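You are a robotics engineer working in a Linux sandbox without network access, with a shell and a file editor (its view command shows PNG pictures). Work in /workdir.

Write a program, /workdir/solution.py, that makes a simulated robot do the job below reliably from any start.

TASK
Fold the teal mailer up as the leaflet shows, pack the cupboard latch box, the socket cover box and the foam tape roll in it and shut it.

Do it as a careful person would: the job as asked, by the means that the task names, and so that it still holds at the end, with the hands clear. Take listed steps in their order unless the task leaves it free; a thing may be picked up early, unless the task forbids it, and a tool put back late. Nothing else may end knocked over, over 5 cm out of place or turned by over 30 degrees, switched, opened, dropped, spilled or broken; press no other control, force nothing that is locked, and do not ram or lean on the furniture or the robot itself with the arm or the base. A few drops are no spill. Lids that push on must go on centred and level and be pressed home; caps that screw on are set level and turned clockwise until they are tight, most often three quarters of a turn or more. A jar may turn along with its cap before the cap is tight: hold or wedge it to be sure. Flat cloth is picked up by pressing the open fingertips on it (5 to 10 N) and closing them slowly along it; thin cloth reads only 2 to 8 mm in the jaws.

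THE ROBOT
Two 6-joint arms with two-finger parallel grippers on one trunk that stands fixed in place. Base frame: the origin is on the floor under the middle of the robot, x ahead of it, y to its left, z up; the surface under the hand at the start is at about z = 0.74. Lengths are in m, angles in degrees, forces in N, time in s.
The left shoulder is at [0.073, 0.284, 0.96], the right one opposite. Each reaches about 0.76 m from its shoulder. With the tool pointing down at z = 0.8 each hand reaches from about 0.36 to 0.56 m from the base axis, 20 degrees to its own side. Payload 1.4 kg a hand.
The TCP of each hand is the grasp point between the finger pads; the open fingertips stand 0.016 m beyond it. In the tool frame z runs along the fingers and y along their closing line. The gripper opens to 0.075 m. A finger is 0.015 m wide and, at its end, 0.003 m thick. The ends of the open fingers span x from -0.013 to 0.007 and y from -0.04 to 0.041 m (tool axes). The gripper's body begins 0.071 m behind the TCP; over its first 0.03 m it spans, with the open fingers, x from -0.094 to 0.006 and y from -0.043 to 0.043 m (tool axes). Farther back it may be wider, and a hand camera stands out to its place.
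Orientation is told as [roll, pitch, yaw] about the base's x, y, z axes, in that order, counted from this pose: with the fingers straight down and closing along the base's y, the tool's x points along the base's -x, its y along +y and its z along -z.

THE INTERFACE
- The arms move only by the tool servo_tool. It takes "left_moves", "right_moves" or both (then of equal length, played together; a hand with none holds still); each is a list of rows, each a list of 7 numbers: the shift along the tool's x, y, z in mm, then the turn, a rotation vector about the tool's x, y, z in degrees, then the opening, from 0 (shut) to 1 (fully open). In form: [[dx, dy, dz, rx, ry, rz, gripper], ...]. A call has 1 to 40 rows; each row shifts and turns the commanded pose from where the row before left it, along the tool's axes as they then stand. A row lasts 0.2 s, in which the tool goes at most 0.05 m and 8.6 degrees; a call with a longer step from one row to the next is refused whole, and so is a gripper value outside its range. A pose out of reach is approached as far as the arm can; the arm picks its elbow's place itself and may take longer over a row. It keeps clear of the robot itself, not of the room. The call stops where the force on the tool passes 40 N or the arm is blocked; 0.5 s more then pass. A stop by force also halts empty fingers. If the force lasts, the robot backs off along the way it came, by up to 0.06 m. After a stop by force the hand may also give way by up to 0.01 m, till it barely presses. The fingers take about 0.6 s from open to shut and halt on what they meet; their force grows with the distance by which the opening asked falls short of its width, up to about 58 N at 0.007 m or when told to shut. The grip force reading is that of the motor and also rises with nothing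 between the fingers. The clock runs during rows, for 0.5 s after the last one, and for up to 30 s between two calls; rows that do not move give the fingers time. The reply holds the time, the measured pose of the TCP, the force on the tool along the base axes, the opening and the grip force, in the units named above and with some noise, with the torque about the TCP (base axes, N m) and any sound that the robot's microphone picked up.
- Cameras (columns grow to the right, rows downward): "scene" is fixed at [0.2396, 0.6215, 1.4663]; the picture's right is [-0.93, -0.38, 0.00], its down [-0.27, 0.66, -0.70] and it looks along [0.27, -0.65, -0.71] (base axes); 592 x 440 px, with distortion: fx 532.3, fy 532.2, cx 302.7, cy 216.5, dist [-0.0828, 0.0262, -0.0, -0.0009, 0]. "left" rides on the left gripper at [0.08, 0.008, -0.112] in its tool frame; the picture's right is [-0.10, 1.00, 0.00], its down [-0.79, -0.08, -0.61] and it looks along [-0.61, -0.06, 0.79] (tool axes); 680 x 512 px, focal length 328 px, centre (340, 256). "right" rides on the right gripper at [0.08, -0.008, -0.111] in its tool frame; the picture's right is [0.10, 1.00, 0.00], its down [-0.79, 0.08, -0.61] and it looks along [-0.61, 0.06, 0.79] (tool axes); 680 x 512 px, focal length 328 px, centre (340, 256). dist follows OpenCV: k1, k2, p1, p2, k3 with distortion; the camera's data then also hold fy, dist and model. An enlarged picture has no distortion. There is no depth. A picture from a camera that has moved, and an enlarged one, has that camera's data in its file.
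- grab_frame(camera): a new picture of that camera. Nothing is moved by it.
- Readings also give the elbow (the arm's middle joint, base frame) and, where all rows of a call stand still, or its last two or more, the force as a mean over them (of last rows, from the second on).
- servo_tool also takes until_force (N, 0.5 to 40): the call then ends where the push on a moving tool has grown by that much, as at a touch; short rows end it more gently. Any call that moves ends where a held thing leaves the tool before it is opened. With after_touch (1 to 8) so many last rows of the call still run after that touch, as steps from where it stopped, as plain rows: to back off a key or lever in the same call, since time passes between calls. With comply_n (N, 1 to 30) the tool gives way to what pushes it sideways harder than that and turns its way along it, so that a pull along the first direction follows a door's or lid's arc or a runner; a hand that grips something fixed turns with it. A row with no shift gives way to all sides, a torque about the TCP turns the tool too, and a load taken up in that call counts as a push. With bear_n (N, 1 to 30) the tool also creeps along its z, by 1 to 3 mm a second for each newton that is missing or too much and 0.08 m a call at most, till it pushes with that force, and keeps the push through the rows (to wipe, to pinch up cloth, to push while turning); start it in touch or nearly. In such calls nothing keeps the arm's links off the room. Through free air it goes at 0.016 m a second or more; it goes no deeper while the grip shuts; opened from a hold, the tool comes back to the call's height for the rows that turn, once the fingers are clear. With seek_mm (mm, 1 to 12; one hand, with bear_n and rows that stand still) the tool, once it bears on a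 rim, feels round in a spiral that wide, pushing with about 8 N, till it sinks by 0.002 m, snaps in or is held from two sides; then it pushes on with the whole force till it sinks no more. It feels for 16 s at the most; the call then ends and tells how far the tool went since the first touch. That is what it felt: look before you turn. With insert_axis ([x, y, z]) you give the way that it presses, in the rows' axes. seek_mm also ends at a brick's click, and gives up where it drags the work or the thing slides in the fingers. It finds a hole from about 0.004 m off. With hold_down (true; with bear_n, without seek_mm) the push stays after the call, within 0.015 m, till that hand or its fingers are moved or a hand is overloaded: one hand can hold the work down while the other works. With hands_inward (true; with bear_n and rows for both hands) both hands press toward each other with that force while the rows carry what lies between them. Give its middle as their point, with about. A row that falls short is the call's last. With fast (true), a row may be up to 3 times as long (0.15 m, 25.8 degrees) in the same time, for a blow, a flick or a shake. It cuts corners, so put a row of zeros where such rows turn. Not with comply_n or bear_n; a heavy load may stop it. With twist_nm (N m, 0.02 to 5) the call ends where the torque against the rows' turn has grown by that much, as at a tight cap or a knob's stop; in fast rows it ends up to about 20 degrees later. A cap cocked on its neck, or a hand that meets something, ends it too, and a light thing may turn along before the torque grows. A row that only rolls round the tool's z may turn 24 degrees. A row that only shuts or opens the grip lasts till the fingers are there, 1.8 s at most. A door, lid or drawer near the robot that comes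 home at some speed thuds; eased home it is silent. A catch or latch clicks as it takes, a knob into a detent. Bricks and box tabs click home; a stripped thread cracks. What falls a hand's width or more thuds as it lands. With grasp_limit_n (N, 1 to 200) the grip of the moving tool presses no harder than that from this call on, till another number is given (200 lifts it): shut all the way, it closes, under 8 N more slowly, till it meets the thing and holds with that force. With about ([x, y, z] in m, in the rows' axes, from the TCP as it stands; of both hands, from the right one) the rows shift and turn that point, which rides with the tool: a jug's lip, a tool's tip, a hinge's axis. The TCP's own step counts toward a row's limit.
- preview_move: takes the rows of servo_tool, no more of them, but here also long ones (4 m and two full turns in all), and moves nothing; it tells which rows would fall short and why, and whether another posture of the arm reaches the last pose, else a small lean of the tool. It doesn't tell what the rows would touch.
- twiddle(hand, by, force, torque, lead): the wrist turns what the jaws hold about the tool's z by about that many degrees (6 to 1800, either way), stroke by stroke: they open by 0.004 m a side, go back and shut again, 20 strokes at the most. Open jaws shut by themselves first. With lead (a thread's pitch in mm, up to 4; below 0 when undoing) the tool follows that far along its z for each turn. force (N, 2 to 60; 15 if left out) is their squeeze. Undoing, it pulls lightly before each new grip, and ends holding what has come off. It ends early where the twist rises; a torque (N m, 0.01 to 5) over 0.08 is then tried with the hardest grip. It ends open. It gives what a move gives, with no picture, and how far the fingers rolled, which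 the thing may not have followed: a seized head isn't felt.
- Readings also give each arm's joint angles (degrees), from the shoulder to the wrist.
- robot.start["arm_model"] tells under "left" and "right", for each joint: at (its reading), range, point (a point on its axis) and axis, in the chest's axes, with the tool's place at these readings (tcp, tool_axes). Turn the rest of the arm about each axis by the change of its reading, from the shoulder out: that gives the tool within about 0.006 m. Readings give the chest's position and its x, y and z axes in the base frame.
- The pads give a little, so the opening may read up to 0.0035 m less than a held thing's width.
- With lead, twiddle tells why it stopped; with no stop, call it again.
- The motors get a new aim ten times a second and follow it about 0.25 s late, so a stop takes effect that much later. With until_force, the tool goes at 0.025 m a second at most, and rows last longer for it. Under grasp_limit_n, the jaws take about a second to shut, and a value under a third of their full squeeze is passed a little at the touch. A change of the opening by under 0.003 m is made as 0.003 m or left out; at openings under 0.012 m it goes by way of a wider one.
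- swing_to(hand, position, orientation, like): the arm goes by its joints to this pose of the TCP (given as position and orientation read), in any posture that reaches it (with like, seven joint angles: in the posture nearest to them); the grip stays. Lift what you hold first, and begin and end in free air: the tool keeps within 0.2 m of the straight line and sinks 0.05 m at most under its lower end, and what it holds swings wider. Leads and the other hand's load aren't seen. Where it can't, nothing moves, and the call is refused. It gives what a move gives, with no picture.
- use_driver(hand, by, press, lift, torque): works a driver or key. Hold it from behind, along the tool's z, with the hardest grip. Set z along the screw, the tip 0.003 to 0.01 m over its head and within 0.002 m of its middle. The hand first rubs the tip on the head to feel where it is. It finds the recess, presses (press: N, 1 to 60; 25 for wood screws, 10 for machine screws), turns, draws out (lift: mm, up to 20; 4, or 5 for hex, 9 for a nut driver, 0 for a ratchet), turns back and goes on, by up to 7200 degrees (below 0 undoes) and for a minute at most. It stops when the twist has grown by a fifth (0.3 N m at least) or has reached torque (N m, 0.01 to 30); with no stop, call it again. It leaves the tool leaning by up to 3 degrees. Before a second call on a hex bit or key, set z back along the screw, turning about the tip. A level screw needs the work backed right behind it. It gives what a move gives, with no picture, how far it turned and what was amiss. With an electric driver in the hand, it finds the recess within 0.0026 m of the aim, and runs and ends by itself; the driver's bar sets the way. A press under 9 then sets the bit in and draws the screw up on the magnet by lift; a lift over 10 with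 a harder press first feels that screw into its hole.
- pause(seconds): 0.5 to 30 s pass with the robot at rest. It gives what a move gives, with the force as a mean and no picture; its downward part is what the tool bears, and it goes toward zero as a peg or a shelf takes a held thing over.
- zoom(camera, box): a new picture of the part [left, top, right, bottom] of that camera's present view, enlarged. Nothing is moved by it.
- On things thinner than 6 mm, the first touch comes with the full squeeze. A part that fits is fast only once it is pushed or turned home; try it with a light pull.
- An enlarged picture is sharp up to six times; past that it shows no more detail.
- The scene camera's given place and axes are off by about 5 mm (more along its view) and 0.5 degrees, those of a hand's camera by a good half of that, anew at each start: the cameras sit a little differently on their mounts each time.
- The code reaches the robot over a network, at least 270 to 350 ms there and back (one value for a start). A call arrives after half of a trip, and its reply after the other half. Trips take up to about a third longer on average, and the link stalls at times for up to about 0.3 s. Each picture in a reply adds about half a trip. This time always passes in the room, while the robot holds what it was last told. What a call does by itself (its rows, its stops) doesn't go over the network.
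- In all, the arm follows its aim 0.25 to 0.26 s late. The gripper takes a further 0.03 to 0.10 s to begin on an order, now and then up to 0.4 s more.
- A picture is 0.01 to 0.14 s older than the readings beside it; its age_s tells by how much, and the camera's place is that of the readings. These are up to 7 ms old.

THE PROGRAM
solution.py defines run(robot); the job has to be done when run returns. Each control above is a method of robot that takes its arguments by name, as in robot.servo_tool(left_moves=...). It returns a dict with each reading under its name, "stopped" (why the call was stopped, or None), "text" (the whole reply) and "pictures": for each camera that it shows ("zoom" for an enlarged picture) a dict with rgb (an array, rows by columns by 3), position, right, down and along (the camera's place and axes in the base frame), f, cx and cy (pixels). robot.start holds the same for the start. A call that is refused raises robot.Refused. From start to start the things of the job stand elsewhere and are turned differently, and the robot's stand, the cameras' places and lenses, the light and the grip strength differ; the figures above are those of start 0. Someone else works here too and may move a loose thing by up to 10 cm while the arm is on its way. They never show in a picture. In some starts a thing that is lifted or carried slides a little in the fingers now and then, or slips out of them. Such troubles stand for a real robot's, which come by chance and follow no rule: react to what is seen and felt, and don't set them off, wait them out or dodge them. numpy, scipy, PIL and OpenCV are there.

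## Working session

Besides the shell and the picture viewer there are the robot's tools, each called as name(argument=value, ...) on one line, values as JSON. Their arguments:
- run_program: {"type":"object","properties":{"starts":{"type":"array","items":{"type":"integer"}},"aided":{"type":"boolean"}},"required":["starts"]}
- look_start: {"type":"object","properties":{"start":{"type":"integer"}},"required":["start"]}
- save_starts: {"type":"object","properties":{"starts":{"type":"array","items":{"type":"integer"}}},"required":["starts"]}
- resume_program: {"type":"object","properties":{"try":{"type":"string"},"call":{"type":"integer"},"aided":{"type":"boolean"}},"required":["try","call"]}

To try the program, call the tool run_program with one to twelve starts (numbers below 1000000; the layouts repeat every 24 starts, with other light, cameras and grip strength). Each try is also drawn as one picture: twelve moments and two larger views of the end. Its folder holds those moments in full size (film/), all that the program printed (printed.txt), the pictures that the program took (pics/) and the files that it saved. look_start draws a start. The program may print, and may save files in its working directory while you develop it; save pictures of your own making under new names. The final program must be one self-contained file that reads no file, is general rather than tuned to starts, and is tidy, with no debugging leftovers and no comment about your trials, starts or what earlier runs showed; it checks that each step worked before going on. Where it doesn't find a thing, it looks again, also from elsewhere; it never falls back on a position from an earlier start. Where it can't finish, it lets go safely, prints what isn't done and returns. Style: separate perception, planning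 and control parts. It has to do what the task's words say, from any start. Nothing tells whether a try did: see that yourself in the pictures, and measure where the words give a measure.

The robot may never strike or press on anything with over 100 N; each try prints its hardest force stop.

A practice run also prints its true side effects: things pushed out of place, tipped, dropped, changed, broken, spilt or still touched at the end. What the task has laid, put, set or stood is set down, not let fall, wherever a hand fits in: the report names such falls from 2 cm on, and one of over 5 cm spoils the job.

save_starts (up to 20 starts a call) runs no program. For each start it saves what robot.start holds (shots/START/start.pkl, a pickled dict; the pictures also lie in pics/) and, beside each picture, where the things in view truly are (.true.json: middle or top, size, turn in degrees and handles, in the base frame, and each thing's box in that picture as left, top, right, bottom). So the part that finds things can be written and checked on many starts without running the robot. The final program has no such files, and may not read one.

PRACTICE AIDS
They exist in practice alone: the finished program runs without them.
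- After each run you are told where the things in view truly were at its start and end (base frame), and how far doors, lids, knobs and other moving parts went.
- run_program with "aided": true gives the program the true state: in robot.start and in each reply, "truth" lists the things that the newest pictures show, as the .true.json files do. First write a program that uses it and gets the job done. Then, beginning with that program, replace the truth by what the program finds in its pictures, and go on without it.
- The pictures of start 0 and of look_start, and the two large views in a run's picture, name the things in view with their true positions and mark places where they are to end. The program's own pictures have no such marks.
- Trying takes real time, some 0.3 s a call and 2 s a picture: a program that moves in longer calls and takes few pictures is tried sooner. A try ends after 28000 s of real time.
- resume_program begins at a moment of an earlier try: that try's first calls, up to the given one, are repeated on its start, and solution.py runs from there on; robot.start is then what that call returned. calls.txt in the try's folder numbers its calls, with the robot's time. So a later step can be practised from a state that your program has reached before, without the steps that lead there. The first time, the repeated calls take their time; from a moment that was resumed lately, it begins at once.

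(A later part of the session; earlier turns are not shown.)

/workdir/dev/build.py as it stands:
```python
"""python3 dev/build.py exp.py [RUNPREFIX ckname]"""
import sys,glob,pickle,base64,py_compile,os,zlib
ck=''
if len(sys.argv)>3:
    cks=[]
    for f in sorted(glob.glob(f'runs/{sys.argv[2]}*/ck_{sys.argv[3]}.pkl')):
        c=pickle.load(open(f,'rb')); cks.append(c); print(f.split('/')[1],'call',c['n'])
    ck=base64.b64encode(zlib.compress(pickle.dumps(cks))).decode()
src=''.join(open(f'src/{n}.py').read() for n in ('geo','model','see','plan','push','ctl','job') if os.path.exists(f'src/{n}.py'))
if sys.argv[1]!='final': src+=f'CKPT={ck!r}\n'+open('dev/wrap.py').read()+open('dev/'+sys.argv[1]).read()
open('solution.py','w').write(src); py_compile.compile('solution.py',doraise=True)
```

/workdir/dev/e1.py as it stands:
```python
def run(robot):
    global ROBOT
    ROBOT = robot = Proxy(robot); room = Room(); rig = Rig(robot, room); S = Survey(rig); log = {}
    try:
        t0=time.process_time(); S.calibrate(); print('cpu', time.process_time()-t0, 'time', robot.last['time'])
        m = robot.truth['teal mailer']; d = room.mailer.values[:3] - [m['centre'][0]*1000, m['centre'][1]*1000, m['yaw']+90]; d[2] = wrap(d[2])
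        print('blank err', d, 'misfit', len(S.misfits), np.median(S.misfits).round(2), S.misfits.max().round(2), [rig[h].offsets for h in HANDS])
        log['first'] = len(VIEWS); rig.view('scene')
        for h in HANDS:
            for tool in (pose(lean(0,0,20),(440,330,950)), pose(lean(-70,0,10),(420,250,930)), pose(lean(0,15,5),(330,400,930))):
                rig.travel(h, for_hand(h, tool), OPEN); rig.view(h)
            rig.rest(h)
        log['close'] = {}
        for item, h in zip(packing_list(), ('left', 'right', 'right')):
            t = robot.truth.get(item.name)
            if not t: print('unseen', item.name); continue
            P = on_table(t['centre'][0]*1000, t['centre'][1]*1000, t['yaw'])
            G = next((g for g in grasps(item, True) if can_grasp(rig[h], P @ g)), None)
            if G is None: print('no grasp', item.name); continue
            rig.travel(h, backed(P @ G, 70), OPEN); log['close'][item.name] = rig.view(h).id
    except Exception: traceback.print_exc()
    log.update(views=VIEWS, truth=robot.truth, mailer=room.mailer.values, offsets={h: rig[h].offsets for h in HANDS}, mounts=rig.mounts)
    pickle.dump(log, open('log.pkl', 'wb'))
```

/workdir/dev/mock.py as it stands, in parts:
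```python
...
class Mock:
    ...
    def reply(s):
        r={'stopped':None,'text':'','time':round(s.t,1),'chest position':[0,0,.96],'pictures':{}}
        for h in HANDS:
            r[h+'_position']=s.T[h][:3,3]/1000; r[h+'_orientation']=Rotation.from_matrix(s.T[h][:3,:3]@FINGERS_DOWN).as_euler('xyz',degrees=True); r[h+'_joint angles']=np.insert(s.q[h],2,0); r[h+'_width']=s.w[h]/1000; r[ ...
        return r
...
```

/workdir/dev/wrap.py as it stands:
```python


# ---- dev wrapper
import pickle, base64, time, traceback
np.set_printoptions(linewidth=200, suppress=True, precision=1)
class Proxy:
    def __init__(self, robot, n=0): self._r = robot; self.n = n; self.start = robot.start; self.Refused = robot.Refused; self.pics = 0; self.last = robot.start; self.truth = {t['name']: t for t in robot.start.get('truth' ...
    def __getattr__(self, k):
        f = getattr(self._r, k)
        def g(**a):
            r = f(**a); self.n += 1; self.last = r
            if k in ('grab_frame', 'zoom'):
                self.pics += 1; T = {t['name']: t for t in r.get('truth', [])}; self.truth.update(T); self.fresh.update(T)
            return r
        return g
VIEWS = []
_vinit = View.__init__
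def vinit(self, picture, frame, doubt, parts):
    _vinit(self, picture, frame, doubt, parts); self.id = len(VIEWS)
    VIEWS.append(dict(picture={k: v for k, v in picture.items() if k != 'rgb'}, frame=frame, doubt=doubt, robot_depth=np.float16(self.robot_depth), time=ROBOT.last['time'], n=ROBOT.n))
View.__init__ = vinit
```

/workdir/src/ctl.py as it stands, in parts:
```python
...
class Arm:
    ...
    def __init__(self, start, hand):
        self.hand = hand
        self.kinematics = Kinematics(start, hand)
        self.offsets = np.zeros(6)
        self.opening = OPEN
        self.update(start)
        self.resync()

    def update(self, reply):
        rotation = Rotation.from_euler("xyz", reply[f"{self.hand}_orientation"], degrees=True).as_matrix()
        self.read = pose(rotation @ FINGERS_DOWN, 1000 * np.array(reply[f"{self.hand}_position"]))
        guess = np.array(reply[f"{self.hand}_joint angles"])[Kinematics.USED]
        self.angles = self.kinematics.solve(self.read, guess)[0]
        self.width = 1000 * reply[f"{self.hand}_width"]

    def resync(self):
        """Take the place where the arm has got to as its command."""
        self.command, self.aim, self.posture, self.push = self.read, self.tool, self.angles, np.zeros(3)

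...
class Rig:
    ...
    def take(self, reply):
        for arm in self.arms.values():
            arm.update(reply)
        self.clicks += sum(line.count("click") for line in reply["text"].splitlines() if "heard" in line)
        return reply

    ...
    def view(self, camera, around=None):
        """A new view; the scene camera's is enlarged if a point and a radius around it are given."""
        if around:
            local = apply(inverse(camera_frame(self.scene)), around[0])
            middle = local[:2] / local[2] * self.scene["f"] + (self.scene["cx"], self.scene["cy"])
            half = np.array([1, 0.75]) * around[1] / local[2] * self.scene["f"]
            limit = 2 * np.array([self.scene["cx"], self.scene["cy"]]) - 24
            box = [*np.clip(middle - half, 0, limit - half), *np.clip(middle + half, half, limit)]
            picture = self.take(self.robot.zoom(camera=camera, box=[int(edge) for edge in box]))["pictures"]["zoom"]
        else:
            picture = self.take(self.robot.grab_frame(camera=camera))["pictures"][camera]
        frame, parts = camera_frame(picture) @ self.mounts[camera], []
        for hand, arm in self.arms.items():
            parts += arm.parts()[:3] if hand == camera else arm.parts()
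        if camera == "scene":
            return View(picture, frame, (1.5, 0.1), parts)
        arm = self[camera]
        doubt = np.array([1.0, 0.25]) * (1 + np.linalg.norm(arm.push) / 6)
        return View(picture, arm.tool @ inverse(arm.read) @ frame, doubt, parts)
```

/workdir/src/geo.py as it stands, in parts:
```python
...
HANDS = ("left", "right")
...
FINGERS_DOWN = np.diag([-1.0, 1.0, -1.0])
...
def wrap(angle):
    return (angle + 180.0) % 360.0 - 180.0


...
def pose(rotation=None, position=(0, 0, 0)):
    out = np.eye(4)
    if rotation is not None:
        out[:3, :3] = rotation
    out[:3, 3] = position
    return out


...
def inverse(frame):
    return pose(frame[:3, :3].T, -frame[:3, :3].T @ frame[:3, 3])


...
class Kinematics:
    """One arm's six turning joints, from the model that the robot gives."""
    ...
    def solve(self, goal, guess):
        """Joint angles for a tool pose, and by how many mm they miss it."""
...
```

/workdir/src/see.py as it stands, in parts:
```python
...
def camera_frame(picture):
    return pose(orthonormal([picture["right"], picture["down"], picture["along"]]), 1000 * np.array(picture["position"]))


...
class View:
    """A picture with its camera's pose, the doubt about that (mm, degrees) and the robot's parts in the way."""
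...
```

run_program(starts=[0,1], aided=true)

```text
start 0: the program crashed; ended at 5 s after 3 calls; force stops 0; side effects: none; picture: runs/053_start0/film.png
truly, at the start (base frame, m): teal mailer middle [0.33, -0.142, 0.741], turned -84.0 degrees; cupboard latch box middle [0.353, 0.232, 0.749], turned -51.0 degrees; teal mailer inside top [0.334, -0.141, 0.743], turned -84.0 degrees; socket cover box middle [0.511, -0.332, 0.748], turned -111.0 degrees; foam tape roll middle [0.357, -0.535, 0.748], turned -3.0 degrees; teal mailer left front ear middle [0.228, -0.039, 0.741], turned to -0.0 degrees (shut 90.0, open 0.0); teal mailer left outer wall middle [0.315, -0.013, 0.741], turned to -0.0 degrees (shut 90.0, open 0.0); teal mailer left wall top middle [0.31, 0.027, 0.741], turned to 0.0 degrees (shut 90.0, open 0.0); teal mailer left inner wall middle [0.306, 0.066, 0.741], turned to 0.0 degrees (shut 90.0, open 0.0); teal mailer front wall middle [0.24, -0.152, 0.741], turned to 0.0 degrees (shut 90.0, open 0.0); teal mailer left back ear middle [0.405, -0.019, 0.741], turned to 0.0 degrees (shut 90.0, open 0.0); teal mailer right front ear middle [0.254, -0.265, 0.741], turned to -0.0 degrees (shut 90.0, open 0.0); teal mailer right outer wall middle [0.344, -0.271, 0.741], turned to -0.0 degrees (shut 90.0, open 0.0); teal mailer right wall top middle [0.349, -0.311, 0.741], turned to 0.0 degrees (shut 90.0, open 0.0); teal mailer back wall middle [0.42, -0.132, 0.741], turned to -0.0 degrees (shut 90.0, open 0.0); teal mailer right inner wall middle [0.353, -0.35, 0.741], turned to 0.0 degrees (shut 90.0, open 0.0)
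truly, at the end (base frame, m): teal mailer middle [0.33, -0.142, 0.741], turned -84.0 degrees; cupboard latch box middle [0.353, 0.232, 0.749], turned -51.0 degrees; teal mailer inside top [0.334, -0.141, 0.743], turned -84.0 degrees; socket cover box middle [0.511, -0.332, 0.748], turned -111.0 degrees; foam tape roll middle [0.357, -0.535, 0.748], turned -3.0 degrees; teal mailer right wall top middle [0.349, -0.311, 0.741], turned to 0.0 degrees (shut 90.0, open 0.0); teal mailer right outer wall middle [0.344, -0.271, 0.741], turned to -0.0 degrees (shut 90.0, open 0.0); teal mailer right inner wall middle [0.353, -0.35, 0.741], turned to 0.0 degrees (shut 90.0, open 0.0); teal mailer right front ear middle [0.254, -0.265, 0.741], turned to -0.0 degrees (shut 90.0, open 0.0); teal mailer right back ear middle [0.431, -0.245, 0.741], turned to 0.0 degrees (shut 90.0, open 0.0); teal mailer front wall middle [0.24, -0.152, 0.741], turned to 0.0 degrees (shut 90.0, open 0.0); teal mailer back wall middle [0.42, -0.132, 0.741], turned to -0.0 degrees (shut 90.0, open 0.0); teal mailer right lid wing middle [0.52, -0.23, 0.741], turned to 0.0 degrees (shut 90.0, open 0.0); teal mailer lid middle [0.508, -0.122, 0.741], turned to -0.0 degrees (shut 90.0, open 0.0); teal mailer left inner wall middle [0.306, 0.066, 0.741], turned to 0.0 degrees (shut 90.0, open 0.0); teal mailer left wall top middle [0.31, 0.027, 0.741], turned to 0.0 degrees (shut 90.0, open 0.0)
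truly, parts that move: teal mailer left front ear turns from 90 (shut) to 0 (open) degrees: -0 at the start, -0 to -0 on the way, -0 at the end; teal mailer left outer wall turns from 90 (shut) to 0 (open) degrees: -0 at the start, -0 to -0 on the way, -0 at the end; teal mailer left wall top turns from 90 (shut) to 0 (open) degrees: 0 at the start, 0 to 0 on the way, 0 at the end; teal mailer left inner wall turns from 90 (shut) to 0 (open) degrees: 0 at the start, 0 to 0 on the way, 0 at the end; teal mailer front wall turns from 90 (shut) to 0 (open) degrees: 0 at the start, 0 to 0 on the way, 0 at the end; teal mailer left back ear turns from 90 (shut) to 0 (open) degrees: 0 at the start, 0 to 0 on the way, 0 at the end; teal mailer right front ear turns from 90 (shut) to 0 (open) degrees: -0 at the start, -0 to -0 on the way, -0 at the end; teal mailer right outer wall turns from 90 (shut) to 0 (open) degrees: -0 at the start, -0 to -0 on the way, -0 at the end
Traceback (most recent call last):
  File "solution.py", line 1013, in run
    t0=time.process_time(); S.calibrate(); print('cpu', time.process_time()-t0, 'time', robot.last['time'])
                            ~~~~~~~~~~~^^
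  File "solution.py", line 957, in calibrate
    blank, scene = self.first_sight()
                   ~~~~~~~~~~~~~~~~^^
  File "solution.py", line 945, in first_sight
    views = [self.rig.view("scene")] + [self.rig.view(hand) for hand in HANDS if attempt]
             ~~~~~~~~~~~~~^^^^^^^^^
  File "solution.py", line 923, in view
    picture = self.take(self.robot.grab_frame(camera=camera))["pictures"][camera]
              ~~~~~~~~~^^^^^^^^^^^^^^^^^^^^^^^^^^^^^^^^^^^^^^
  File "solution.py", line 858, in take
    arm.update(reply)
    ~~~~~~~~~~^^^^^^^
  File "solution.py", line 790, in update
    rotation = Rotation.from_euler("xyz", reply[f"{self.hand}_orientation"], degrees=True).as_matrix()
                                          ~~~~~^^^^^^^^^^^^^^^^^^^^^^^^^^^^
KeyError: 'left_orientation'
Traceback (most recent call last):
  File "solution.py", line 1030, in run
    log.update(views=VIEWS, truth=robot.truth, mailer=room.mailer.values, offsets={h: rig[h].offsets for h in HANDS}, mounts=rig.mounts)
                                                      ^^^^^^^^^^^^^^^^^^
AttributeError: 'NoneType' object has no attribute 'values'

start 1: the program crashed; ended at 5 s after 3 calls; force stops 0; side effects: none; picture: runs/053_start1/film.png
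truly, at the start (base frame, m): teal mailer middle [0.464, 0.078, 0.741], turned 119.0 degrees; cupboard latch box middle [0.461, 0.419, 0.749], turned -154.0 degrees; teal mailer inside top [0.46, 0.076, 0.743], turned 119.0 degrees; socket cover box middle [0.499, -0.407, 0.748], turned -177.0 degrees; foam tape roll middle [0.606, -0.219, 0.748], turned -149.0 degrees; teal mailer right back ear middle [0.33, 0.134, 0.741], turned to 0.0 degrees (shut 90.0, open 0.0); teal mailer right lid wing middle [0.255, 0.085, 0.741], turned to 0.0 degrees (shut 90.0, open 0.0); teal mailer left lid wing middle [0.362, -0.105, 0.741], turned to 0.0 degrees (shut 90.0, open 0.0); teal mailer right outer wall middle [0.4, 0.191, 0.741], turned to -0.0 degrees (shut 90.0, open 0.0); teal mailer right wall top middle [0.38, 0.226, 0.741], turned to 0.0 degrees (shut 90.0, open 0.0); teal mailer right inner wall middle [0.361, 0.26, 0.741], turned to 0.0 degrees (shut 90.0, open 0.0); teal mailer back wall middle [0.385, 0.034, 0.741], turned to -0.0 degrees (shut 90.0, open 0.0); teal mailer tuck flap middle [0.233, -0.052, 0.741], turned to -0.0 degrees (shut 90.0, open 0.0); teal mailer lid middle [0.308, -0.01, 0.741], turned to -0.0 degrees (shut 90.0, open 0.0); teal mailer left back ear middle [0.442, -0.065, 0.741], turned to 0.0 degrees (shut 90.0, open 0.0); teal mailer right front ear middle [0.485, 0.221, 0.741], turned to -0.0 degrees (shut 90.0, open 0.0)
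truly, at the end (base frame, m): teal mailer middle [0.464, 0.078, 0.741], turned 119.0 degrees; cupboard latch box middle [0.461, 0.419, 0.749], turned -154.0 degrees; teal mailer inside top [0.46, 0.076, 0.743], turned 119.0 degrees; socket cover box middle [0.499, -0.407, 0.748], turned -177.0 degrees; foam tape roll middle [0.606, -0.219, 0.748], turned -149.0 degrees; teal mailer right inner wall middle [0.361, 0.26, 0.741], turned to 0.0 degrees (shut 90.0, open 0.0); teal mailer right wall top middle [0.38, 0.226, 0.741], turned to 0.0 degrees (shut 90.0, open 0.0); teal mailer right outer wall middle [0.4, 0.191, 0.741], turned to -0.0 degrees (shut 90.0, open 0.0); teal mailer right front ear middle [0.485, 0.221, 0.741], turned to -0.0 degrees (shut 90.0, open 0.0); teal mailer right back ear middle [0.33, 0.134, 0.741], turned to 0.0 degrees (shut 90.0, open 0.0); teal mailer left lid wing middle [0.362, -0.105, 0.741], turned to 0.0 degrees (shut 90.0, open 0.0); teal mailer right lid wing middle [0.255, 0.085, 0.741], turned to 0.0 degrees (shut 90.0, open 0.0); teal mailer left back ear middle [0.442, -0.065, 0.741], turned to 0.0 degrees (shut 90.0, open 0.0); teal mailer front wall middle [0.542, 0.122, 0.741], turned to 0.0 degrees (shut 90.0, open 0.0); teal mailer back wall middle [0.385, 0.034, 0.741], turned to -0.0 degrees (shut 90.0, open 0.0); teal mailer tuck flap middle [0.233, -0.052, 0.741], turned to -0.0 degrees (shut 90.0, open 0.0)
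truly, parts that move: teal mailer right back ear turns from 90 (shut) to 0 (open) degrees: 0 at the start, 0 to 0 on the way, 0 at the end; teal mailer right lid wing turns from 90 (shut) to 0 (open) degrees: 0 at the start, 0 to 0 on the way, 0 at the end; teal mailer left lid wing turns from 90 (shut) to 0 (open) degrees: 0 at the start, 0 to 0 on the way, 0 at the end; teal mailer right outer wall turns from 90 (shut) to 0 (open) degrees: -0 at the start, -0 to -0 on the way, -0 at the end; teal mailer right wall top turns from 90 (shut) to 0 (open) degrees: 0 at the start, 0 to 0 on the way, 0 at the end; teal mailer right inner wall turns from 90 (shut) to 0 (open) degrees: 0 at the start, 0 to 0 on the way, 0 at the end; teal mailer back wall turns from 90 (shut) to 0 (open) degrees: -0 at the start, -0 to -0 on the way, -0 at the end; teal mailer tuck flap turns from 90 (shut) to 0 (open) degrees: -0 at the start, -0 to -0 on the way, -0 at the end
Traceback (most recent call last):
  File "solution.py", line 1013, in run
    t0=time.process_time(); S.calibrate(); print('cpu', time.process_time()-t0, 'time', robot.last['time'])
                            ~~~~~~~~~~~^^
  File "solution.py", line 957, in calibrate
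    blank, scene = self.first_sight()
                   ~~~~~~~~~~~~~~~~^^
  File "solution.py", line 945, in first_sight
    views = [self.rig.view("scene")] + [self.rig.view(hand) for hand in HANDS if attempt]
             ~~~~~~~~~~~~~^^^^^^^^^
  File "solution.py", line 923, in view
    picture = self.take(self.robot.grab_frame(camera=camera))["pictures"][camera]
              ~~~~~~~~~^^^^^^^^^^^^^^^^^^^^^^^^^^^^^^^^^^^^^^
  File "solution.py", line 858, in take
    arm.update(reply)
    ~~~~~~~~~~^^^^^^^
  File "solution.py", line 790, in update
    rotation = Rotation.from_euler("xyz", reply[f"{self.hand}_orientation"], degrees=True).as_matrix()
                                          ~~~~~^^^^^^^^^^^^^^^^^^^^^^^^^^^^
KeyError: 'left_orientation'
Traceback (most recent call last):
  File "solution.py", line 1030, in run
    log.update(views=VIEWS, truth=robot.truth, mailer=room.mailer.values, offsets={h: rig[h].offsets for h in HANDS}, mounts=rig.mounts)
                                                      ^^^^^^^^^^^^^^^^^^
AttributeError: 'NoneType' object has no attribute 'values'
```

```bash
cd /workdir; python3 - <<'E'
s=open('src/ctl.py').read()
s=s.replace('''        self.update(start)
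        self.resync()
''','''        self.update(start)
        self.resync()
        self.camera = inverse(self.read) @ camera_frame(start["pictures"][hand])
''')
s=s.replace('''        self.read = pose(rotation @ FINGERS_DOWN, 1000 * np.array(reply[f"{self.hand}_position"]))
        guess = np.array(reply[f"{self.hand}_joint angles"])[Kinematics.USED]
        self.angles = self.kinematics.solve(self.read, guess)[0]
        self.width = 1000 * reply[f"{self.hand}_width"]
''','''        self.angles = np.array(reply[f"{self.hand}_joint angles"])[Kinematics.USED]
        self.width = 1000 * reply[f"{self.hand}_width"]
        self.note(pose(rotation @ FINGERS_DOWN, 1000 * np.array(reply[f"{self.hand}_position"])))

    def note(self, read):
        self.read, self.angles = read, self.kinematics.solve(read, self.angles)[0]
''')
a=s.index('            picture = self.take(self.robot.zoom')
s=s[:a]+'''            picture = self.robot.zoom(camera=camera, box=[int(edge) for edge in box])["pictures"]["zoom"]
        else:
            picture = self.robot.grab_frame(camera=camera)["pictures"][camera]
        frame, doubt = camera_frame(picture), (1.5, 0.1)
        if camera in HANDS:
            arm = self[camera]
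            arm.note(frame @ inverse(arm.camera))
            frame, doubt = arm.tool @ arm.camera, np.array([1.0, 0.25]) * (1 + np.linalg.norm(arm.push) / 6)
        parts = [part for hand, arm in self.arms.items() for part in arm.parts()[:3 if hand == camera else None]]
        return View(picture, frame @ self.mounts[camera], doubt, parts)
'''
open('src/ctl.py','w').write(s)
s=open('dev/wrap.py').read()
s=s.replace("self.n += 1; self.last = r","self.n += 1; self.last = r if 'time' in r else self.last")
open('dev/wrap.py','w').write(s)
s=open('dev/e1.py').read()
s=s.replace("except Exception: traceback.print_exc()","except Exception: print(traceback.format_exc()[-500:])")
open('dev/e1.py','w').write(s)
E
python3 dev/build.py e1.py
```

```text
(no output)
```

run_program(starts=[1], aided=true)

```text
start 1: the program ran to its end; ended at 145 s after 71 calls; force stops 0; side effects: none; picture: runs/054_start1/film.png
truly, at the start (base frame, m): teal mailer middle [0.464, 0.078, 0.741], turned 119.0 degrees; cupboard latch box middle [0.461, 0.419, 0.749], turned -154.0 degrees; teal mailer inside top [0.46, 0.076, 0.743], turned 119.0 degrees; socket cover box middle [0.499, -0.407, 0.748], turned -177.0 degrees; foam tape roll middle [0.606, -0.219, 0.748], turned -149.0 degrees; teal mailer right back ear middle [0.33, 0.134, 0.741], turned to 0.0 degrees (shut 90.0, open 0.0); teal mailer right lid wing middle [0.255, 0.085, 0.741], turned to 0.0 degrees (shut 90.0, open 0.0); teal mailer left lid wing middle [0.362, -0.105, 0.741], turned to 0.0 degrees (shut 90.0, open 0.0); teal mailer right outer wall middle [0.4, 0.191, 0.741], turned to -0.0 degrees (shut 90.0, open 0.0); teal mailer right wall top middle [0.38, 0.226, 0.741], turned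 to 0.0 degrees (shut 90.0, open 0.0); teal mailer right inner wall middle [0.361, 0.26, 0.741], turned to 0.0 degrees (shut 90.0, open 0.0); teal mailer back wall middle [0.385, 0.034, 0.741], turned to -0.0 degrees (shut 90.0, open 0.0); teal mailer tuck flap middle [0.233, -0.052, 0.741], turned to -0.0 degrees (shut 90.0, open 0.0); teal mailer lid middle [0.308, -0.01, 0.741], turned to -0.0 degrees (shut 90.0, open 0.0); teal mailer left back ear middle [0.442, -0.065, 0.741], turned to 0.0 degrees (shut 90.0, open 0.0); teal mailer right front ear middle [0.485, 0.221, 0.741], turned to -0.0 degrees (shut 90.0, open 0.0)
truly, at the end (base frame, m): teal mailer middle [0.464, 0.078, 0.741], turned 119.0 degrees; cupboard latch box middle [0.461, 0.419, 0.749], turned -154.0 degrees; socket cover box middle [0.499, -0.407, 0.748], turned -177.0 degrees; foam tape roll middle [0.606, -0.219, 0.748], turned -149.0 degrees; teal mailer left inner wall middle [0.567, -0.104, 0.741], turned to 0.0 degrees (shut 90.0, open 0.0); teal mailer left wall top middle [0.547, -0.07, 0.741], turned to 0.0 degrees (shut 90.0, open 0.0); teal mailer right inner wall middle [0.361, 0.26, 0.741], turned to 0.0 degrees (shut 90.0, open 0.0); teal mailer right front ear middle [0.485, 0.221, 0.741], turned to -0.0 degrees (shut 90.0, open 0.0); teal mailer left outer wall middle [0.528, -0.035, 0.741], turned to -0.0 degrees (shut 90.0, open 0.0); teal mailer right wall top middle [0.38, 0.226, 0.741], turned to 0.0 degrees (shut 90.0, open 0.0); teal mailer left back ear middle [0.442, -0.065, 0.741], turned to 0.0 degrees (shut 90.0, open 0.0); teal mailer right outer wall middle [0.4, 0.191, 0.741], turned to -0.0 degrees (shut 90.0, open 0.0); teal mailer left lid wing middle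 [0.362, -0.105, 0.741], turned to 0.0 degrees (shut 90.0, open 0.0); teal mailer front wall middle [0.542, 0.122, 0.741], turned to 0.0 degrees (shut 90.0, open 0.0); teal mailer back wall middle [0.385, 0.034, 0.741], turned to -0.0 degrees (shut 90.0, open 0.0); mailer leaflet middle [0.866, 0.041, 0.873], turned -82.0 degrees
truly, parts that move: teal mailer right back ear turns from 90 (shut) to 0 (open) degrees: 0 at the start, 0 to 0 on the way, 0 at the end; teal mailer right lid wing turns from 90 (shut) to 0 (open) degrees: 0 at the start, 0 to 0 on the way, 0 at the end; teal mailer left lid wing turns from 90 (shut) to 0 (open) degrees: 0 at the start, 0 to 0 on the way, 0 at the end; teal mailer right outer wall turns from 90 (shut) to 0 (open) degrees: -0 at the start, -0 to -0 on the way, -0 at the end; teal mailer right wall top turns from 90 (shut) to 0 (open) degrees: 0 at the start, 0 to 0 on the way, 0 at the end; teal mailer right inner wall turns from 90 (shut) to 0 (open) degrees: 0 at the start, 0 to 0 on the way, 0 at the end; teal mailer back wall turns from 90 (shut) to 0 (open) degrees: -0 at the start, -0 to -0 on the way, -0 at the end; teal mailer tuck flap turns from 90 (shut) to 0 (open) degrees: -0 at the start, -0 to -0 on the way, -0 at the end
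cpu 6.176102218 time 102.8
blank err [-9.6  1.5  0.5] misfit 21 0.61 5.73 [array([-0.4, -0.2,  1. ,  1.4,  0.3,  0.2]), array([ 0.4,  0.4, -0.1,  2.8,  1.5,  0.4])]
```

```bash
cd /workdir; python3 - <<'E'
s=open('dev/e1.py').read()
s=s.replace("def run(robot):","""_cal = calibrate
def calibrate(shots, blank):
    pickle.dump(dict(blank=blank.values, start={k: v for k, v in ROBOT.start.items() if k != 'pictures'}, shots=[(s[0], [c.cell_contents for c in s[1].__closure__ if isinstance(c.cell_contents, np.ndarray)] or s[1](0), s[2], s[3]) for s in shots]), open('shots.pkl', 'wb'))
    return _cal(shots, blank)
def run(robot):""")
open('dev/e1.py','w').write(s)
E
python3 dev/build.py e1.py
```

```text
(no output)
```

run_program(starts=[2,4,7,8,12,15,16,19,21,22], aided=true)

```text
start 2: the program ran to its end; ended at 134 s after 66 calls; force stops 0; side effects: none; picture: runs/055_start2/film.png
truly, at the start (base frame, m): teal mailer middle [0.504, 0.009, 0.741], turned 28.0 degrees; cupboard latch box middle [0.529, 0.346, 0.749], turned 89.0 degrees; teal mailer inside top [0.502, 0.012, 0.743], turned 28.0 degrees; socket cover box middle [0.462, -0.471, 0.748], turned 52.0 degrees; foam tape roll middle [0.412, -0.282, 0.748], turned -80.0 degrees; teal mailer left lid wing middle [0.325, 0.116, 0.741], turned to 0.0 degrees (shut 90.0, open 0.0); teal mailer left back ear middle [0.362, 0.035, 0.741], turned to 0.0 degrees (shut 90.0, open 0.0); teal mailer left front ear middle [0.445, -0.123, 0.741], turned to -0.0 degrees (shut 90.0, open 0.0); teal mailer lid middle [0.421, 0.168, 0.741], turned to -0.0 degrees (shut 90.0, open 0.0); teal mailer left inner wall middle [0.319, -0.088, 0.741], turned to -0.0 degrees (shut 90.0, open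 0.0); teal mailer left wall top middle [0.354, -0.07, 0.741], turned to -0.0 degrees (shut 90.0, open 0.0); teal mailer tuck flap middle [0.381, 0.243, 0.741], turned to -0.0 degrees (shut 90.0, open 0.0); teal mailer back wall middle [0.462, 0.089, 0.741], turned to -0.0 degrees (shut 90.0, open 0.0); teal mailer left outer wall middle [0.389, -0.052, 0.741], turned to -0.0 degrees (shut 90.0, open 0.0); teal mailer front wall middle [0.546, -0.071, 0.741], turned to -0.0 degrees (shut 90.0, open 0.0); teal mailer right lid wing middle [0.518, 0.218, 0.741], turned to 0.0 degrees (shut 90.0, open 0.0)
truly, at the end (base frame, m): cupboard latch box middle [0.529, 0.346, 0.749], turned 89.0 degrees; socket cover box middle [0.462, -0.471, 0.748], turned 52.0 degrees; foam tape roll middle [0.412, -0.282, 0.748], turned -80.0 degrees; teal mailer right lid wing middle [0.518, 0.218, 0.741], turned to 0.0 degrees (shut 90.0, open 0.0); teal mailer left front ear middle [0.445, -0.123, 0.741], turned to -0.0 degrees (shut 90.0, open 0.0); teal mailer tuck flap middle [0.381, 0.243, 0.741], turned to -0.0 degrees (shut 90.0, open 0.0); teal mailer right back ear middle [0.564, 0.141, 0.741], turned to 0.0 degrees (shut 90.0, open 0.0); teal mailer lid middle [0.421, 0.168, 0.741], turned to -0.0 degrees (shut 90.0, open 0.0); teal mailer back wall middle [0.462, 0.089, 0.741], turned to -0.0 degrees (shut 90.0, open 0.0); teal mailer front wall middle [0.546, -0.071, 0.741], turned to -0.0 degrees (shut 90.0, open 0.0); teal mailer right inner wall middle [0.689, 0.106, 0.741], turned to 0.0 degrees (shut 90.0, open 0.0); teal mailer left lid wing middle [0.325, 0.116, 0.741], turned to 0.0 degrees (shut 90.0, open 0.0); teal mailer left back ear middle [0.362, 0.035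, 0.741], turned to 0.0 degrees (shut 90.0, open 0.0); teal mailer right front ear middle [0.647, -0.017, 0.741], turned to -0.0 degrees (shut 90.0, open 0.0)
truly, parts that move: teal mailer left lid wing turns from 90 (shut) to 0 (open) degrees: 0 at the start, 0 to 0 on the way, 0 at the end; teal mailer left back ear turns from 90 (shut) to 0 (open) degrees: 0 at the start, 0 to 0 on the way, 0 at the end; teal mailer left front ear turns from 90 (shut) to 0 (open) degrees: -0 at the start, -0 to -0 on the way, -0 at the end; teal mailer lid turns from 90 (shut) to 0 (open) degrees: -0 at the start, -0 to -0 on the way, -0 at the end; teal mailer left inner wall turns from 90 (shut) to 0 (open) degrees: -0 at the start, -0 to -0 on the way, -0 at the end; teal mailer left wall top turns from 90 (shut) to 0 (open) degrees: -0 at the start, -0 to -0 on the way, -0 at the end; teal mailer tuck flap turns from 90 (shut) to 0 (open) degrees: -0 at the start, -0 to -0 on the way, -0 at the end; teal mailer back wall turns from 90 (shut) to 0 (open) degrees: -0 at the start, -0 to -0 on the way, -0 at the end
cpu 5.465728843 time 91.0
blank err [-1.7 11.7  1.2] misfit 21 0.56 1.11 [array([-2.4, -0. ,  0.5,  2.3, -0.8,  1. ]), array([ 1. , -0.4,  0.8, -1.7, -0.6,  0.6])]

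start 4: the program ran to its end; ended at 142 s after 71 calls; force stops 0; side effects: none; picture: runs/055_start4/film.png
truly, at the start (base frame, m): teal mailer middle [0.487, 0.087, 0.741], turned -151.0 degrees; cupboard latch box middle [0.403, 0.36, 0.749], turned -57.0 degrees; teal mailer inside top [0.489, 0.083, 0.743], turned -151.0 degrees; socket cover box middle [0.292, -0.254, 0.748], turned 103.0 degrees; foam tape roll middle [0.516, -0.43, 0.748], turned -46.0 degrees; teal mailer right inner wall middle [0.303, -0.013, 0.741], turned to 0.0 degrees (shut 90.0, open 0.0); teal mailer right front ear middle [0.344, 0.111, 0.741], turned to -0.0 degrees (shut 90.0, open 0.0); teal mailer right wall top middle [0.338, 0.006, 0.741], turned to 0.0 degrees (shut 90.0, open 0.0); teal mailer right back ear middle [0.43, -0.046, 0.741], turned to 0.0 degrees (shut 90.0, open 0.0); teal mailer right outer wall middle [0.373, 0.025, 0.741], turned to -0.0 degrees (shut 90.0, open 0.0); teal mailer right lid wing middle [0.477, -0.122, 0.741], turned to 0.0 degrees (shut 90.0, open 0.0); teal mailer front wall middle [0.444, 0.166, 0.741], turned to 0.0 degrees (shut 90.0, open 0.0); teal mailer back wall middle [0.53, 0.007, 0.741], turned to -0.0 degrees (shut 90.0, open 0.0); teal mailer lid middle [0.573, -0.071, 0.741], turned to -0.0 degrees (shut 90.0, open 0.0); teal mailer left front ear middle [0.544, 0.22, 0.741], turned to -0.0 degrees (shut 90.0, open 0.0); teal mailer tuck flap middle [0.614, -0.145, 0.741], turned to -0.0 degrees (shut 90.0, open 0.0)
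truly, at the end (base frame, m): teal mailer middle [0.487, 0.087, 0.741], turned -151.0 degrees; cupboard latch box middle [0.403, 0.36, 0.749], turned -57.0 degrees; teal mailer inside top [0.489, 0.083, 0.743], turned -151.0 degrees; socket cover box middle [0.292, -0.254, 0.748], turned 103.0 degrees; foam tape roll middle [0.516, -0.43, 0.748], turned -46.0 degrees; teal mailer front wall middle [0.444, 0.166, 0.741], turned to 0.0 degrees (shut 90.0, open 0.0); teal mailer left front ear middle [0.544, 0.22, 0.741], turned to -0.0 degrees (shut 90.0, open 0.0); teal mailer right front ear middle [0.344, 0.111, 0.741], turned to -0.0 degrees (shut 90.0, open 0.0); teal mailer left outer wall middle [0.601, 0.149, 0.741], turned to -0.0 degrees (shut 90.0, open 0.0); teal mailer left wall top middle [0.636, 0.168, 0.741], turned to 0.0 degrees (shut 90.0, open 0.0); teal mailer tuck flap middle [0.614, -0.145, 0.741], turned to -0.0 degrees (shut 90.0, open 0.0); teal mailer right lid wing middle [0.477, -0.122, 0.741], turned to 0.0 degrees (shut 90.0, open 0.0); teal mailer left inner wall middle [0.671, 0.187, 0.741], turned to 0.0 degrees (shut 90.0, open 0.0); teal mailer right outer wall middle [0.373, 0.025, 0.741], turned to -0.0 degrees (shut 90.0, open 0.0); teal mailer right wall top middle [0.338, 0.006, 0.741], turned to 0.0 degrees (shut 90.0, open 0.0); teal mailer lid middle [0.573, -0.071, 0.741], turned to -0.0 degrees (shut 90.0, open 0.0)
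truly, parts that move: teal mailer right inner wall turns from 90 (shut) to 0 (open) degrees: 0 at the start, 0 to 0 on the way, 0 at the end; teal mailer right front ear turns from 90 (shut) to 0 (open) degrees: -0 at the start, -0 to -0 on the way, -0 at the end; teal mailer right wall top turns from 90 (shut) to 0 (open) degrees: 0 at the start, 0 to 0 on the way, 0 at the end; teal mailer right back ear turns from 90 (shut) to 0 (open) degrees: 0 at the start, 0 to 0 on the way, 0 at the end; teal mailer right outer wall turns from 90 (shut) to 0 (open) degrees: -0 at the start, -0 to -0 on the way, -0 at the end; teal mailer right lid wing turns from 90 (shut) to 0 (open) degrees: 0 at the start, 0 to 0 on the way, 0 at the end; teal mailer front wall turns from 90 (shut) to 0 (open) degrees: 0 at the start, 0 to 0 on the way, 0 at the end; teal mailer back wall turns from 90 (shut) to 0 (open) degrees: -0 at the start, -0 to -0 on the way, -0 at the end
cpu 6.034337112 time 96.3
blank err [1.6 5.2 0.1] misfit 21 0.64 0.95 [array([-0.4,  0.1,  0.4, -0.4,  1.3, -0.8]), array([ 1.1,  0.1, -0.2, -1.1,  1.3, -2.1])]

start 7: the program ran to its end; ended at 132 s after 66 calls; force stops 0; side effects: none; picture: runs/055_start7/film.png
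truly, at the start (base frame, m): teal mailer middle [0.429, -0.135, 0.741], turned -151.0 degrees; cupboard latch box middle [0.437, 0.241, 0.749], turned -150.0 degrees; teal mailer inside top [0.431, -0.138, 0.743], turned -151.0 degrees; socket cover box middle [0.269, -0.389, 0.748], turned -3.0 degrees; foam tape roll middle [0.451, -0.472, 0.748], turned -57.0 degrees; teal mailer right wall top middle [0.28, -0.217, 0.741], turned to 0.0 degrees (shut 90.0, open 0.0); teal mailer right inner wall middle [0.246, -0.236, 0.741], turned to 0.0 degrees (shut 90.0, open 0.0); teal mailer right outer wall middle [0.315, -0.198, 0.741], turned to -0.0 degrees (shut 90.0, open 0.0); teal mailer right back ear middle [0.372, -0.268, 0.741], turned to 0.0 degrees (shut 90.0, open 0.0); teal mailer right front ear middle [0.286, -0.112, 0.741], turned to -0.0 degrees (shut 90.0, open 0.0); teal mailer front wall middle [0.385, -0.056, 0.741], turned to 0.0 degrees (shut 90.0, open 0.0); teal mailer right lid wing middle [0.42, -0.344, 0.741], turned to 0.0 degrees (shut 90.0, open 0.0); teal mailer back wall middle [0.473, -0.214, 0.741], turned to -0.0 degrees (shut 90.0, open 0.0); teal mailer left front ear middle [0.486, -0.002, 0.741], turned to -0.0 degrees (shut 90.0, open 0.0); teal mailer lid middle [0.516, -0.292, 0.741], turned to -0.0 degrees (shut 90.0, open 0.0); teal mailer left outer wall middle [0.543, -0.072, 0.741], turned to -0.0 degrees (shut 90.0, open 0.0)
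truly, at the end (base frame, m): teal mailer middle [0.429, -0.135, 0.741], turned -151.0 degrees; cupboard latch box middle [0.437, 0.241, 0.749], turned -150.0 degrees; teal mailer inside top [0.431, -0.138, 0.743], turned -151.0 degrees; socket cover box middle [0.269, -0.389, 0.748], turned -3.0 degrees; foam tape roll middle [0.451, -0.472, 0.748], turned -57.0 degrees; teal mailer right lid wing middle [0.42, -0.344, 0.741], turned to 0.0 degrees (shut 90.0, open 0.0); teal mailer tuck flap middle [0.557, -0.366, 0.741], turned to -0.0 degrees (shut 90.0, open 0.0); teal mailer lid middle [0.516, -0.292, 0.741], turned to -0.0 degrees (shut 90.0, open 0.0); teal mailer right back ear middle [0.372, -0.268, 0.741], turned to 0.0 degrees (shut 90.0, open 0.0); teal mailer left front ear middle [0.486, -0.002, 0.741], turned to -0.0 degrees (shut 90.0, open 0.0); teal mailer back wall middle [0.473, -0.214, 0.741], turned to -0.0 degrees (shut 90.0, open 0.0); teal mailer front wall middle [0.385, -0.056, 0.741], turned to 0.0 degrees (shut 90.0, open 0.0); teal mailer left lid wing middle [0.611, -0.238, 0.741], turned to 0.0 degrees (shut 90.0, open 0.0); teal mailer right wall top middle [0.28, -0.217, 0.741], turned to 0.0 degrees (shut 90.0, open 0.0); teal mailer right outer wall middle [0.315, -0.198, 0.741], turned to -0.0 degrees (shut 90.0, open 0.0); teal mailer left inner wall middle [0.612, -0.033, 0.741], turned to 0.0 degrees (shut 90.0, open 0.0)
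truly, parts that move: teal mailer right wall top turns from 90 (shut) to 0 (open) degrees: 0 at the start, 0 to 0 on the way, 0 at the end; teal mailer right inner wall turns from 90 (shut) to 0 (open) degrees: 0 at the start, 0 to 0 on the way, 0 at the end; teal mailer right outer wall turns from 90 (shut) to 0 (open) degrees: -0 at the start, -0 to -0 on the way, -0 at the end; teal mailer right back ear turns from 90 (shut) to 0 (open) degrees: 0 at the start, 0 to 0 on the way, 0 at the end; teal mailer right front ear turns from 90 (shut) to 0 (open) degrees: -0 at the start, -0 to -0 on the way, -0 at the end; teal mailer front wall turns from 90 (shut) to 0 (open) degrees: 0 at the start, 0 to 0 on the way, 0 at the end; teal mailer right lid wing turns from 90 (shut) to 0 (open) degrees: 0 at the start, 0 to 0 on the way, 0 at the end; teal mailer back wall turns from 90 (shut) to 0 (open) degrees: -0 at the start, -0 to -0 on the way, -0 at the end
cpu 6.22877072 time 92.1
blank err [ 3.8 11.1  2.2] misfit 20 0.63 1.16 [array([-3.5,  0.6,  0. ,  3.6, -2.7,  0.7]), array([ 1.7, -0.7,  0.9, -3.2, -0.3, -4.4])]

start 8: the program ran to its end; ended at 140 s after 71 calls; force stops 0; side effects: none; picture: runs/055_start8/film.png
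truly, at the start (base frame, m): teal mailer middle [0.338, -0.077, 0.741], turned -113.0 degrees; cupboard latch box middle [0.374, 0.323, 0.749], turned -86.0 degrees; teal mailer inside top [0.342, -0.079, 0.743], turned -113.0 degrees; socket cover box middle [0.646, -0.38, 0.748], turned -23.0 degrees; foam tape roll middle [0.426, -0.379, 0.748], turned 160.0 degrees; teal mailer left front ear middle [0.302, 0.063, 0.741], turned to -0.0 degrees (shut 90.0, open 0.0); teal mailer front wall middle [0.255, -0.041, 0.741], turned to -0.0 degrees (shut 90.0, open 0.0); teal mailer left outer wall middle [0.39, 0.042, 0.741], turned to -0.0 degrees (shut 90.0, open 0.0); teal mailer left wall top middle [0.406, 0.079, 0.741], turned to 0.0 degrees (shut 90.0, open 0.0); teal mailer left inner wall middle [0.421, 0.115, 0.741], turned to 0.0 degrees (shut 90.0, open 0.0); teal mailer right front ear middle [0.211, -0.146, 0.741], turned to -0.0 degrees (shut 90.0, open 0.0); teal mailer right wall top middle [0.271, -0.233, 0.741], turned to 0.0 degrees (shut 90.0, open 0.0); teal mailer left back ear middle [0.465, -0.008, 0.741], turned to 0.0 degrees (shut 90.0, open 0.0); teal mailer right outer wall middle [0.287, -0.196, 0.741], turned to -0.0 degrees (shut 90.0, open 0.0); teal mailer right inner wall middle [0.255, -0.269, 0.741], turned to 0.0 degrees (shut 90.0, open 0.0); teal mailer right back ear middle [0.375, -0.217, 0.741], turned to 0.0 degrees (shut 90.0, open 0.0)
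truly, at the end (base frame, m): teal mailer middle [0.338, -0.077, 0.741], turned -113.0 degrees; cupboard latch box middle [0.457, 0.337, 0.749], turned -97.0 degrees; teal mailer inside top [0.342, -0.079, 0.743], turned -113.0 degrees; socket cover box middle [0.646, -0.38, 0.748], turned -23.0 degrees; foam tape roll middle [0.426, -0.379, 0.748], turned 160.0 degrees; teal mailer right lid wing middle [0.459, -0.248, 0.741], turned to 0.0 degrees (shut 90.0, open 0.0); teal mailer right inner wall middle [0.255, -0.269, 0.741], turned to 0.0 degrees (shut 90.0, open 0.0); teal mailer right wall top middle [0.271, -0.233, 0.741], turned to 0.0 degrees (shut 90.0, open 0.0); teal mailer left inner wall middle [0.421, 0.115, 0.741], turned to 0.0 degrees (shut 90.0, open 0.0); teal mailer right outer wall middle [0.287, -0.196, 0.741], turned to -0.0 degrees (shut 90.0, open 0.0); teal mailer lid middle [0.503, -0.148, 0.741], turned to -0.0 degrees (shut 90.0, open 0.0); teal mailer tuck flap middle [0.581, -0.182, 0.741], turned to -0.0 degrees (shut 90.0, open 0.0); teal mailer left wall top middle [0.406, 0.079, 0.741], turned to 0.0 degrees (shut 90.0, open 0.0); teal mailer back wall middle [0.422, -0.113, 0.741], turned to -0.0 degrees (shut 90.0, open 0.0); teal mailer left front ear middle [0.302, 0.063, 0.741], turned to -0.0 degrees (shut 90.0, open 0.0); teal mailer left outer wall middle [0.39, 0.042, 0.741], turned to -0.0 degrees (shut 90.0, open 0.0)
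truly, parts that move: teal mailer left front ear turns from 90 (shut) to 0 (open) degrees: -0 at the start, -0 to -0 on the way, -0 at the end; teal mailer front wall turns from 90 (shut) to 0 (open) degrees: -0 at the start, -0 to -0 on the way, -0 at the end; teal mailer left outer wall turns from 90 (shut) to 0 (open) degrees: -0 at the start, -0 to -0 on the way, -0 at the end; teal mailer left wall top turns from 90 (shut) to 0 (open) degrees: 0 at the start, 0 to 0 on the way, 0 at the end; teal mailer left inner wall turns from 90 (shut) to 0 (open) degrees: 0 at the start, 0 to 0 on the way, 0 at the end; teal mailer right front ear turns from 90 (shut) to 0 (open) degrees: -0 at the start, -0 to -0 on the way, -0 at the end; teal mailer right wall top turns from 90 (shut) to 0 (open) degrees: 0 at the start, 0 to 0 on the way, 0 at the end; teal mailer left back ear turns from 90 (shut) to 0 (open) degrees: 0 at the start, 0 to 0 on the way, 0 at the end
cpu 5.897433497000001 time 97.9
blank err [ 2.5 -4.6 -1. ] misfit 21 0.79 1.57 [array([ 0.6,  0.2, -0. , -1.8,  0.1, -1.8]), array([-0.4, -0. ,  0.4, -0.2,  1.7, -1.8])]

start 12: the program ran to its end; ended at 131 s after 66 calls; force stops 0; side effects: none; picture: runs/055_start12/film.png
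truly, at the start (base frame, m): teal mailer middle [0.43, -0.122, 0.741], turned -81.0 degrees; cupboard latch box middle [0.514, 0.366, 0.749], turned -165.0 degrees; teal mailer inside top [0.434, -0.121, 0.743], turned -81.0 degrees; socket cover box middle [0.459, -0.463, 0.748], turned 156.0 degrees; foam tape roll middle [0.6, -0.406, 0.748], turned 82.0 degrees; teal mailer right front ear middle [0.36, -0.248, 0.741], turned to -0.0 degrees (shut 90.0, open 0.0); teal mailer front wall middle [0.341, -0.136, 0.741], turned to -0.0 degrees (shut 90.0, open 0.0); teal mailer left front ear middle [0.323, -0.023, 0.741], turned to -0.0 degrees (shut 90.0, open 0.0); teal mailer right outer wall middle [0.451, -0.25, 0.741], turned to -0.0 degrees (shut 90.0, open 0.0); teal mailer right wall top middle [0.457, -0.289, 0.741], turned to 0.0 degrees (shut 90.0, open 0.0); teal mailer left wall top middle [0.402, 0.046, 0.741], turned to 0.0 degrees (shut 90.0, open 0.0); teal mailer left outer wall middle [0.409, 0.007, 0.741], turned to -0.0 degrees (shut 90.0, open 0.0); teal mailer left inner wall middle [0.396, 0.085, 0.741], turned to 0.0 degrees (shut 90.0, open 0.0); teal mailer right inner wall middle [0.464, -0.328, 0.741], turned to 0.0 degrees (shut 90.0, open 0.0); teal mailer right back ear middle [0.536, -0.22, 0.741], turned to 0.0 degrees (shut 90.0, open 0.0); teal mailer left back ear middle [0.499, 0.005, 0.741], turned to 0.0 degrees (shut 90.0, open 0.0)
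truly, at the end (base frame, m): teal mailer middle [0.43, -0.122, 0.741], turned -81.0 degrees; cupboard latch box middle [0.514, 0.366, 0.749], turned -165.0 degrees; teal mailer inside top [0.434, -0.121, 0.743], turned -81.0 degrees; socket cover box middle [0.459, -0.463, 0.748], turned 156.0 degrees; foam tape roll middle [0.6, -0.406, 0.748], turned 82.0 degrees; teal mailer right inner wall middle [0.464, -0.328, 0.741], turned to 0.0 degrees (shut 90.0, open 0.0); teal mailer right wall top middle [0.457, -0.289, 0.741], turned to 0.0 degrees (shut 90.0, open 0.0); teal mailer right back ear middle [0.536, -0.22, 0.741], turned to 0.0 degrees (shut 90.0, open 0.0); teal mailer right lid wing middle [0.624, -0.2, 0.741], turned to 0.0 degrees (shut 90.0, open 0.0); teal mailer right outer wall middle [0.451, -0.25, 0.741], turned to -0.0 degrees (shut 90.0, open 0.0); teal mailer right front ear middle [0.36, -0.248, 0.741], turned to -0.0 degrees (shut 90.0, open 0.0); teal mailer left inner wall middle [0.396, 0.085, 0.741], turned to 0.0 degrees (shut 90.0, open 0.0); teal mailer back wall middle [0.519, -0.107, 0.741], turned to -0.0 degrees (shut 90.0, open 0.0); teal mailer lid middle [0.607, -0.092, 0.741], turned to -0.0 degrees (shut 90.0, open 0.0); teal mailer left wall top middle [0.402, 0.046, 0.741], turned to 0.0 degrees (shut 90.0, open 0.0); teal mailer left lid wing middle [0.589, 0.015, 0.741], turned to 0.0 degrees (shut 90.0, open 0.0)
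truly, parts that move: teal mailer right front ear turns from 90 (shut) to 0 (open) degrees: -0 at the start, -0 to -0 on the way, -0 at the end; teal mailer front wall turns from 90 (shut) to 0 (open) degrees: -0 at the start, -0 to -0 on the way, -0 at the end; teal mailer left front ear turns from 90 (shut) to 0 (open) degrees: -0 at the start, -0 to -0 on the way, -0 at the end; teal mailer right outer wall turns from 90 (shut) to 0 (open) degrees: -0 at the start, -0 to -0 on the way, -0 at the end; teal mailer right wall top turns from 90 (shut) to 0 (open) degrees: 0 at the start, 0 to 0 on the way, 0 at the end; teal mailer left wall top turns from 90 (shut) to 0 (open) degrees: 0 at the start, 0 to 0 on the way, 0 at the end; teal mailer left outer wall turns from 90 (shut) to 0 (open) degrees: -0 at the start, -0 to -0 on the way, -0 at the end; teal mailer left inner wall turns from 90 (shut) to 0 (open) degrees: 0 at the start, 0 to 0 on the way, 0 at the end
cpu 5.263863733 time 91.7
blank err [-1.9 -0.4 -0.1] misfit 21 0.61 1.17 [array([ 0.2, -0.3,  1.1, -0.6,  1. ,  0.2]), array([-1.4, -0.4,  0.7,  0. , -2.4, -1.6])]

start 15: the program ran to its end; ended at 138 s after 66 calls; force stops 0; side effects: none; picture: runs/055_start15/film.png
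truly, at the start (base frame, m): teal mailer middle [0.385, 0.077, 0.741], turned -90.0 degrees; cupboard latch box middle [0.397, 0.43, 0.749], turned -92.0 degrees; teal mailer inside top [0.389, 0.077, 0.743], turned -90.0 degrees; socket cover box middle [0.492, -0.209, 0.748], turned 85.0 degrees; foam tape roll middle [0.298, -0.207, 0.748], turned 57.0 degrees; teal mailer right wall top middle [0.386, -0.093, 0.741], turned to 0.0 degrees (shut 90.0, open 0.0); teal mailer right inner wall middle [0.386, -0.132, 0.741], turned to 0.0 degrees (shut 90.0, open 0.0); teal mailer right front ear middle [0.297, -0.037, 0.741], turned to -0.0 degrees (shut 90.0, open 0.0); teal mailer right outer wall middle [0.386, -0.053, 0.741], turned to -0.0 degrees (shut 90.0, open 0.0); teal mailer left front ear middle [0.296, 0.191, 0.741], turned to -0.0 degrees (shut 90.0, open 0.0); teal mailer front wall middle [0.295, 0.077, 0.741], turned to -0.0 degrees (shut 90.0, open 0.0); teal mailer left outer wall middle [0.385, 0.207, 0.741], turned to -0.0 degrees (shut 90.0, open 0.0); teal mailer left wall top middle [0.385, 0.247, 0.741], turned to 0.0 degrees (shut 90.0, open 0.0); teal mailer right back ear middle [0.475, -0.037, 0.741], turned to 0.0 degrees (shut 90.0, open 0.0); teal mailer left inner wall middle [0.385, 0.286, 0.741], turned to 0.0 degrees (shut 90.0, open 0.0); teal mailer left back ear middle [0.474, 0.191, 0.741], turned to 0.0 degrees (shut 90.0, open 0.0)
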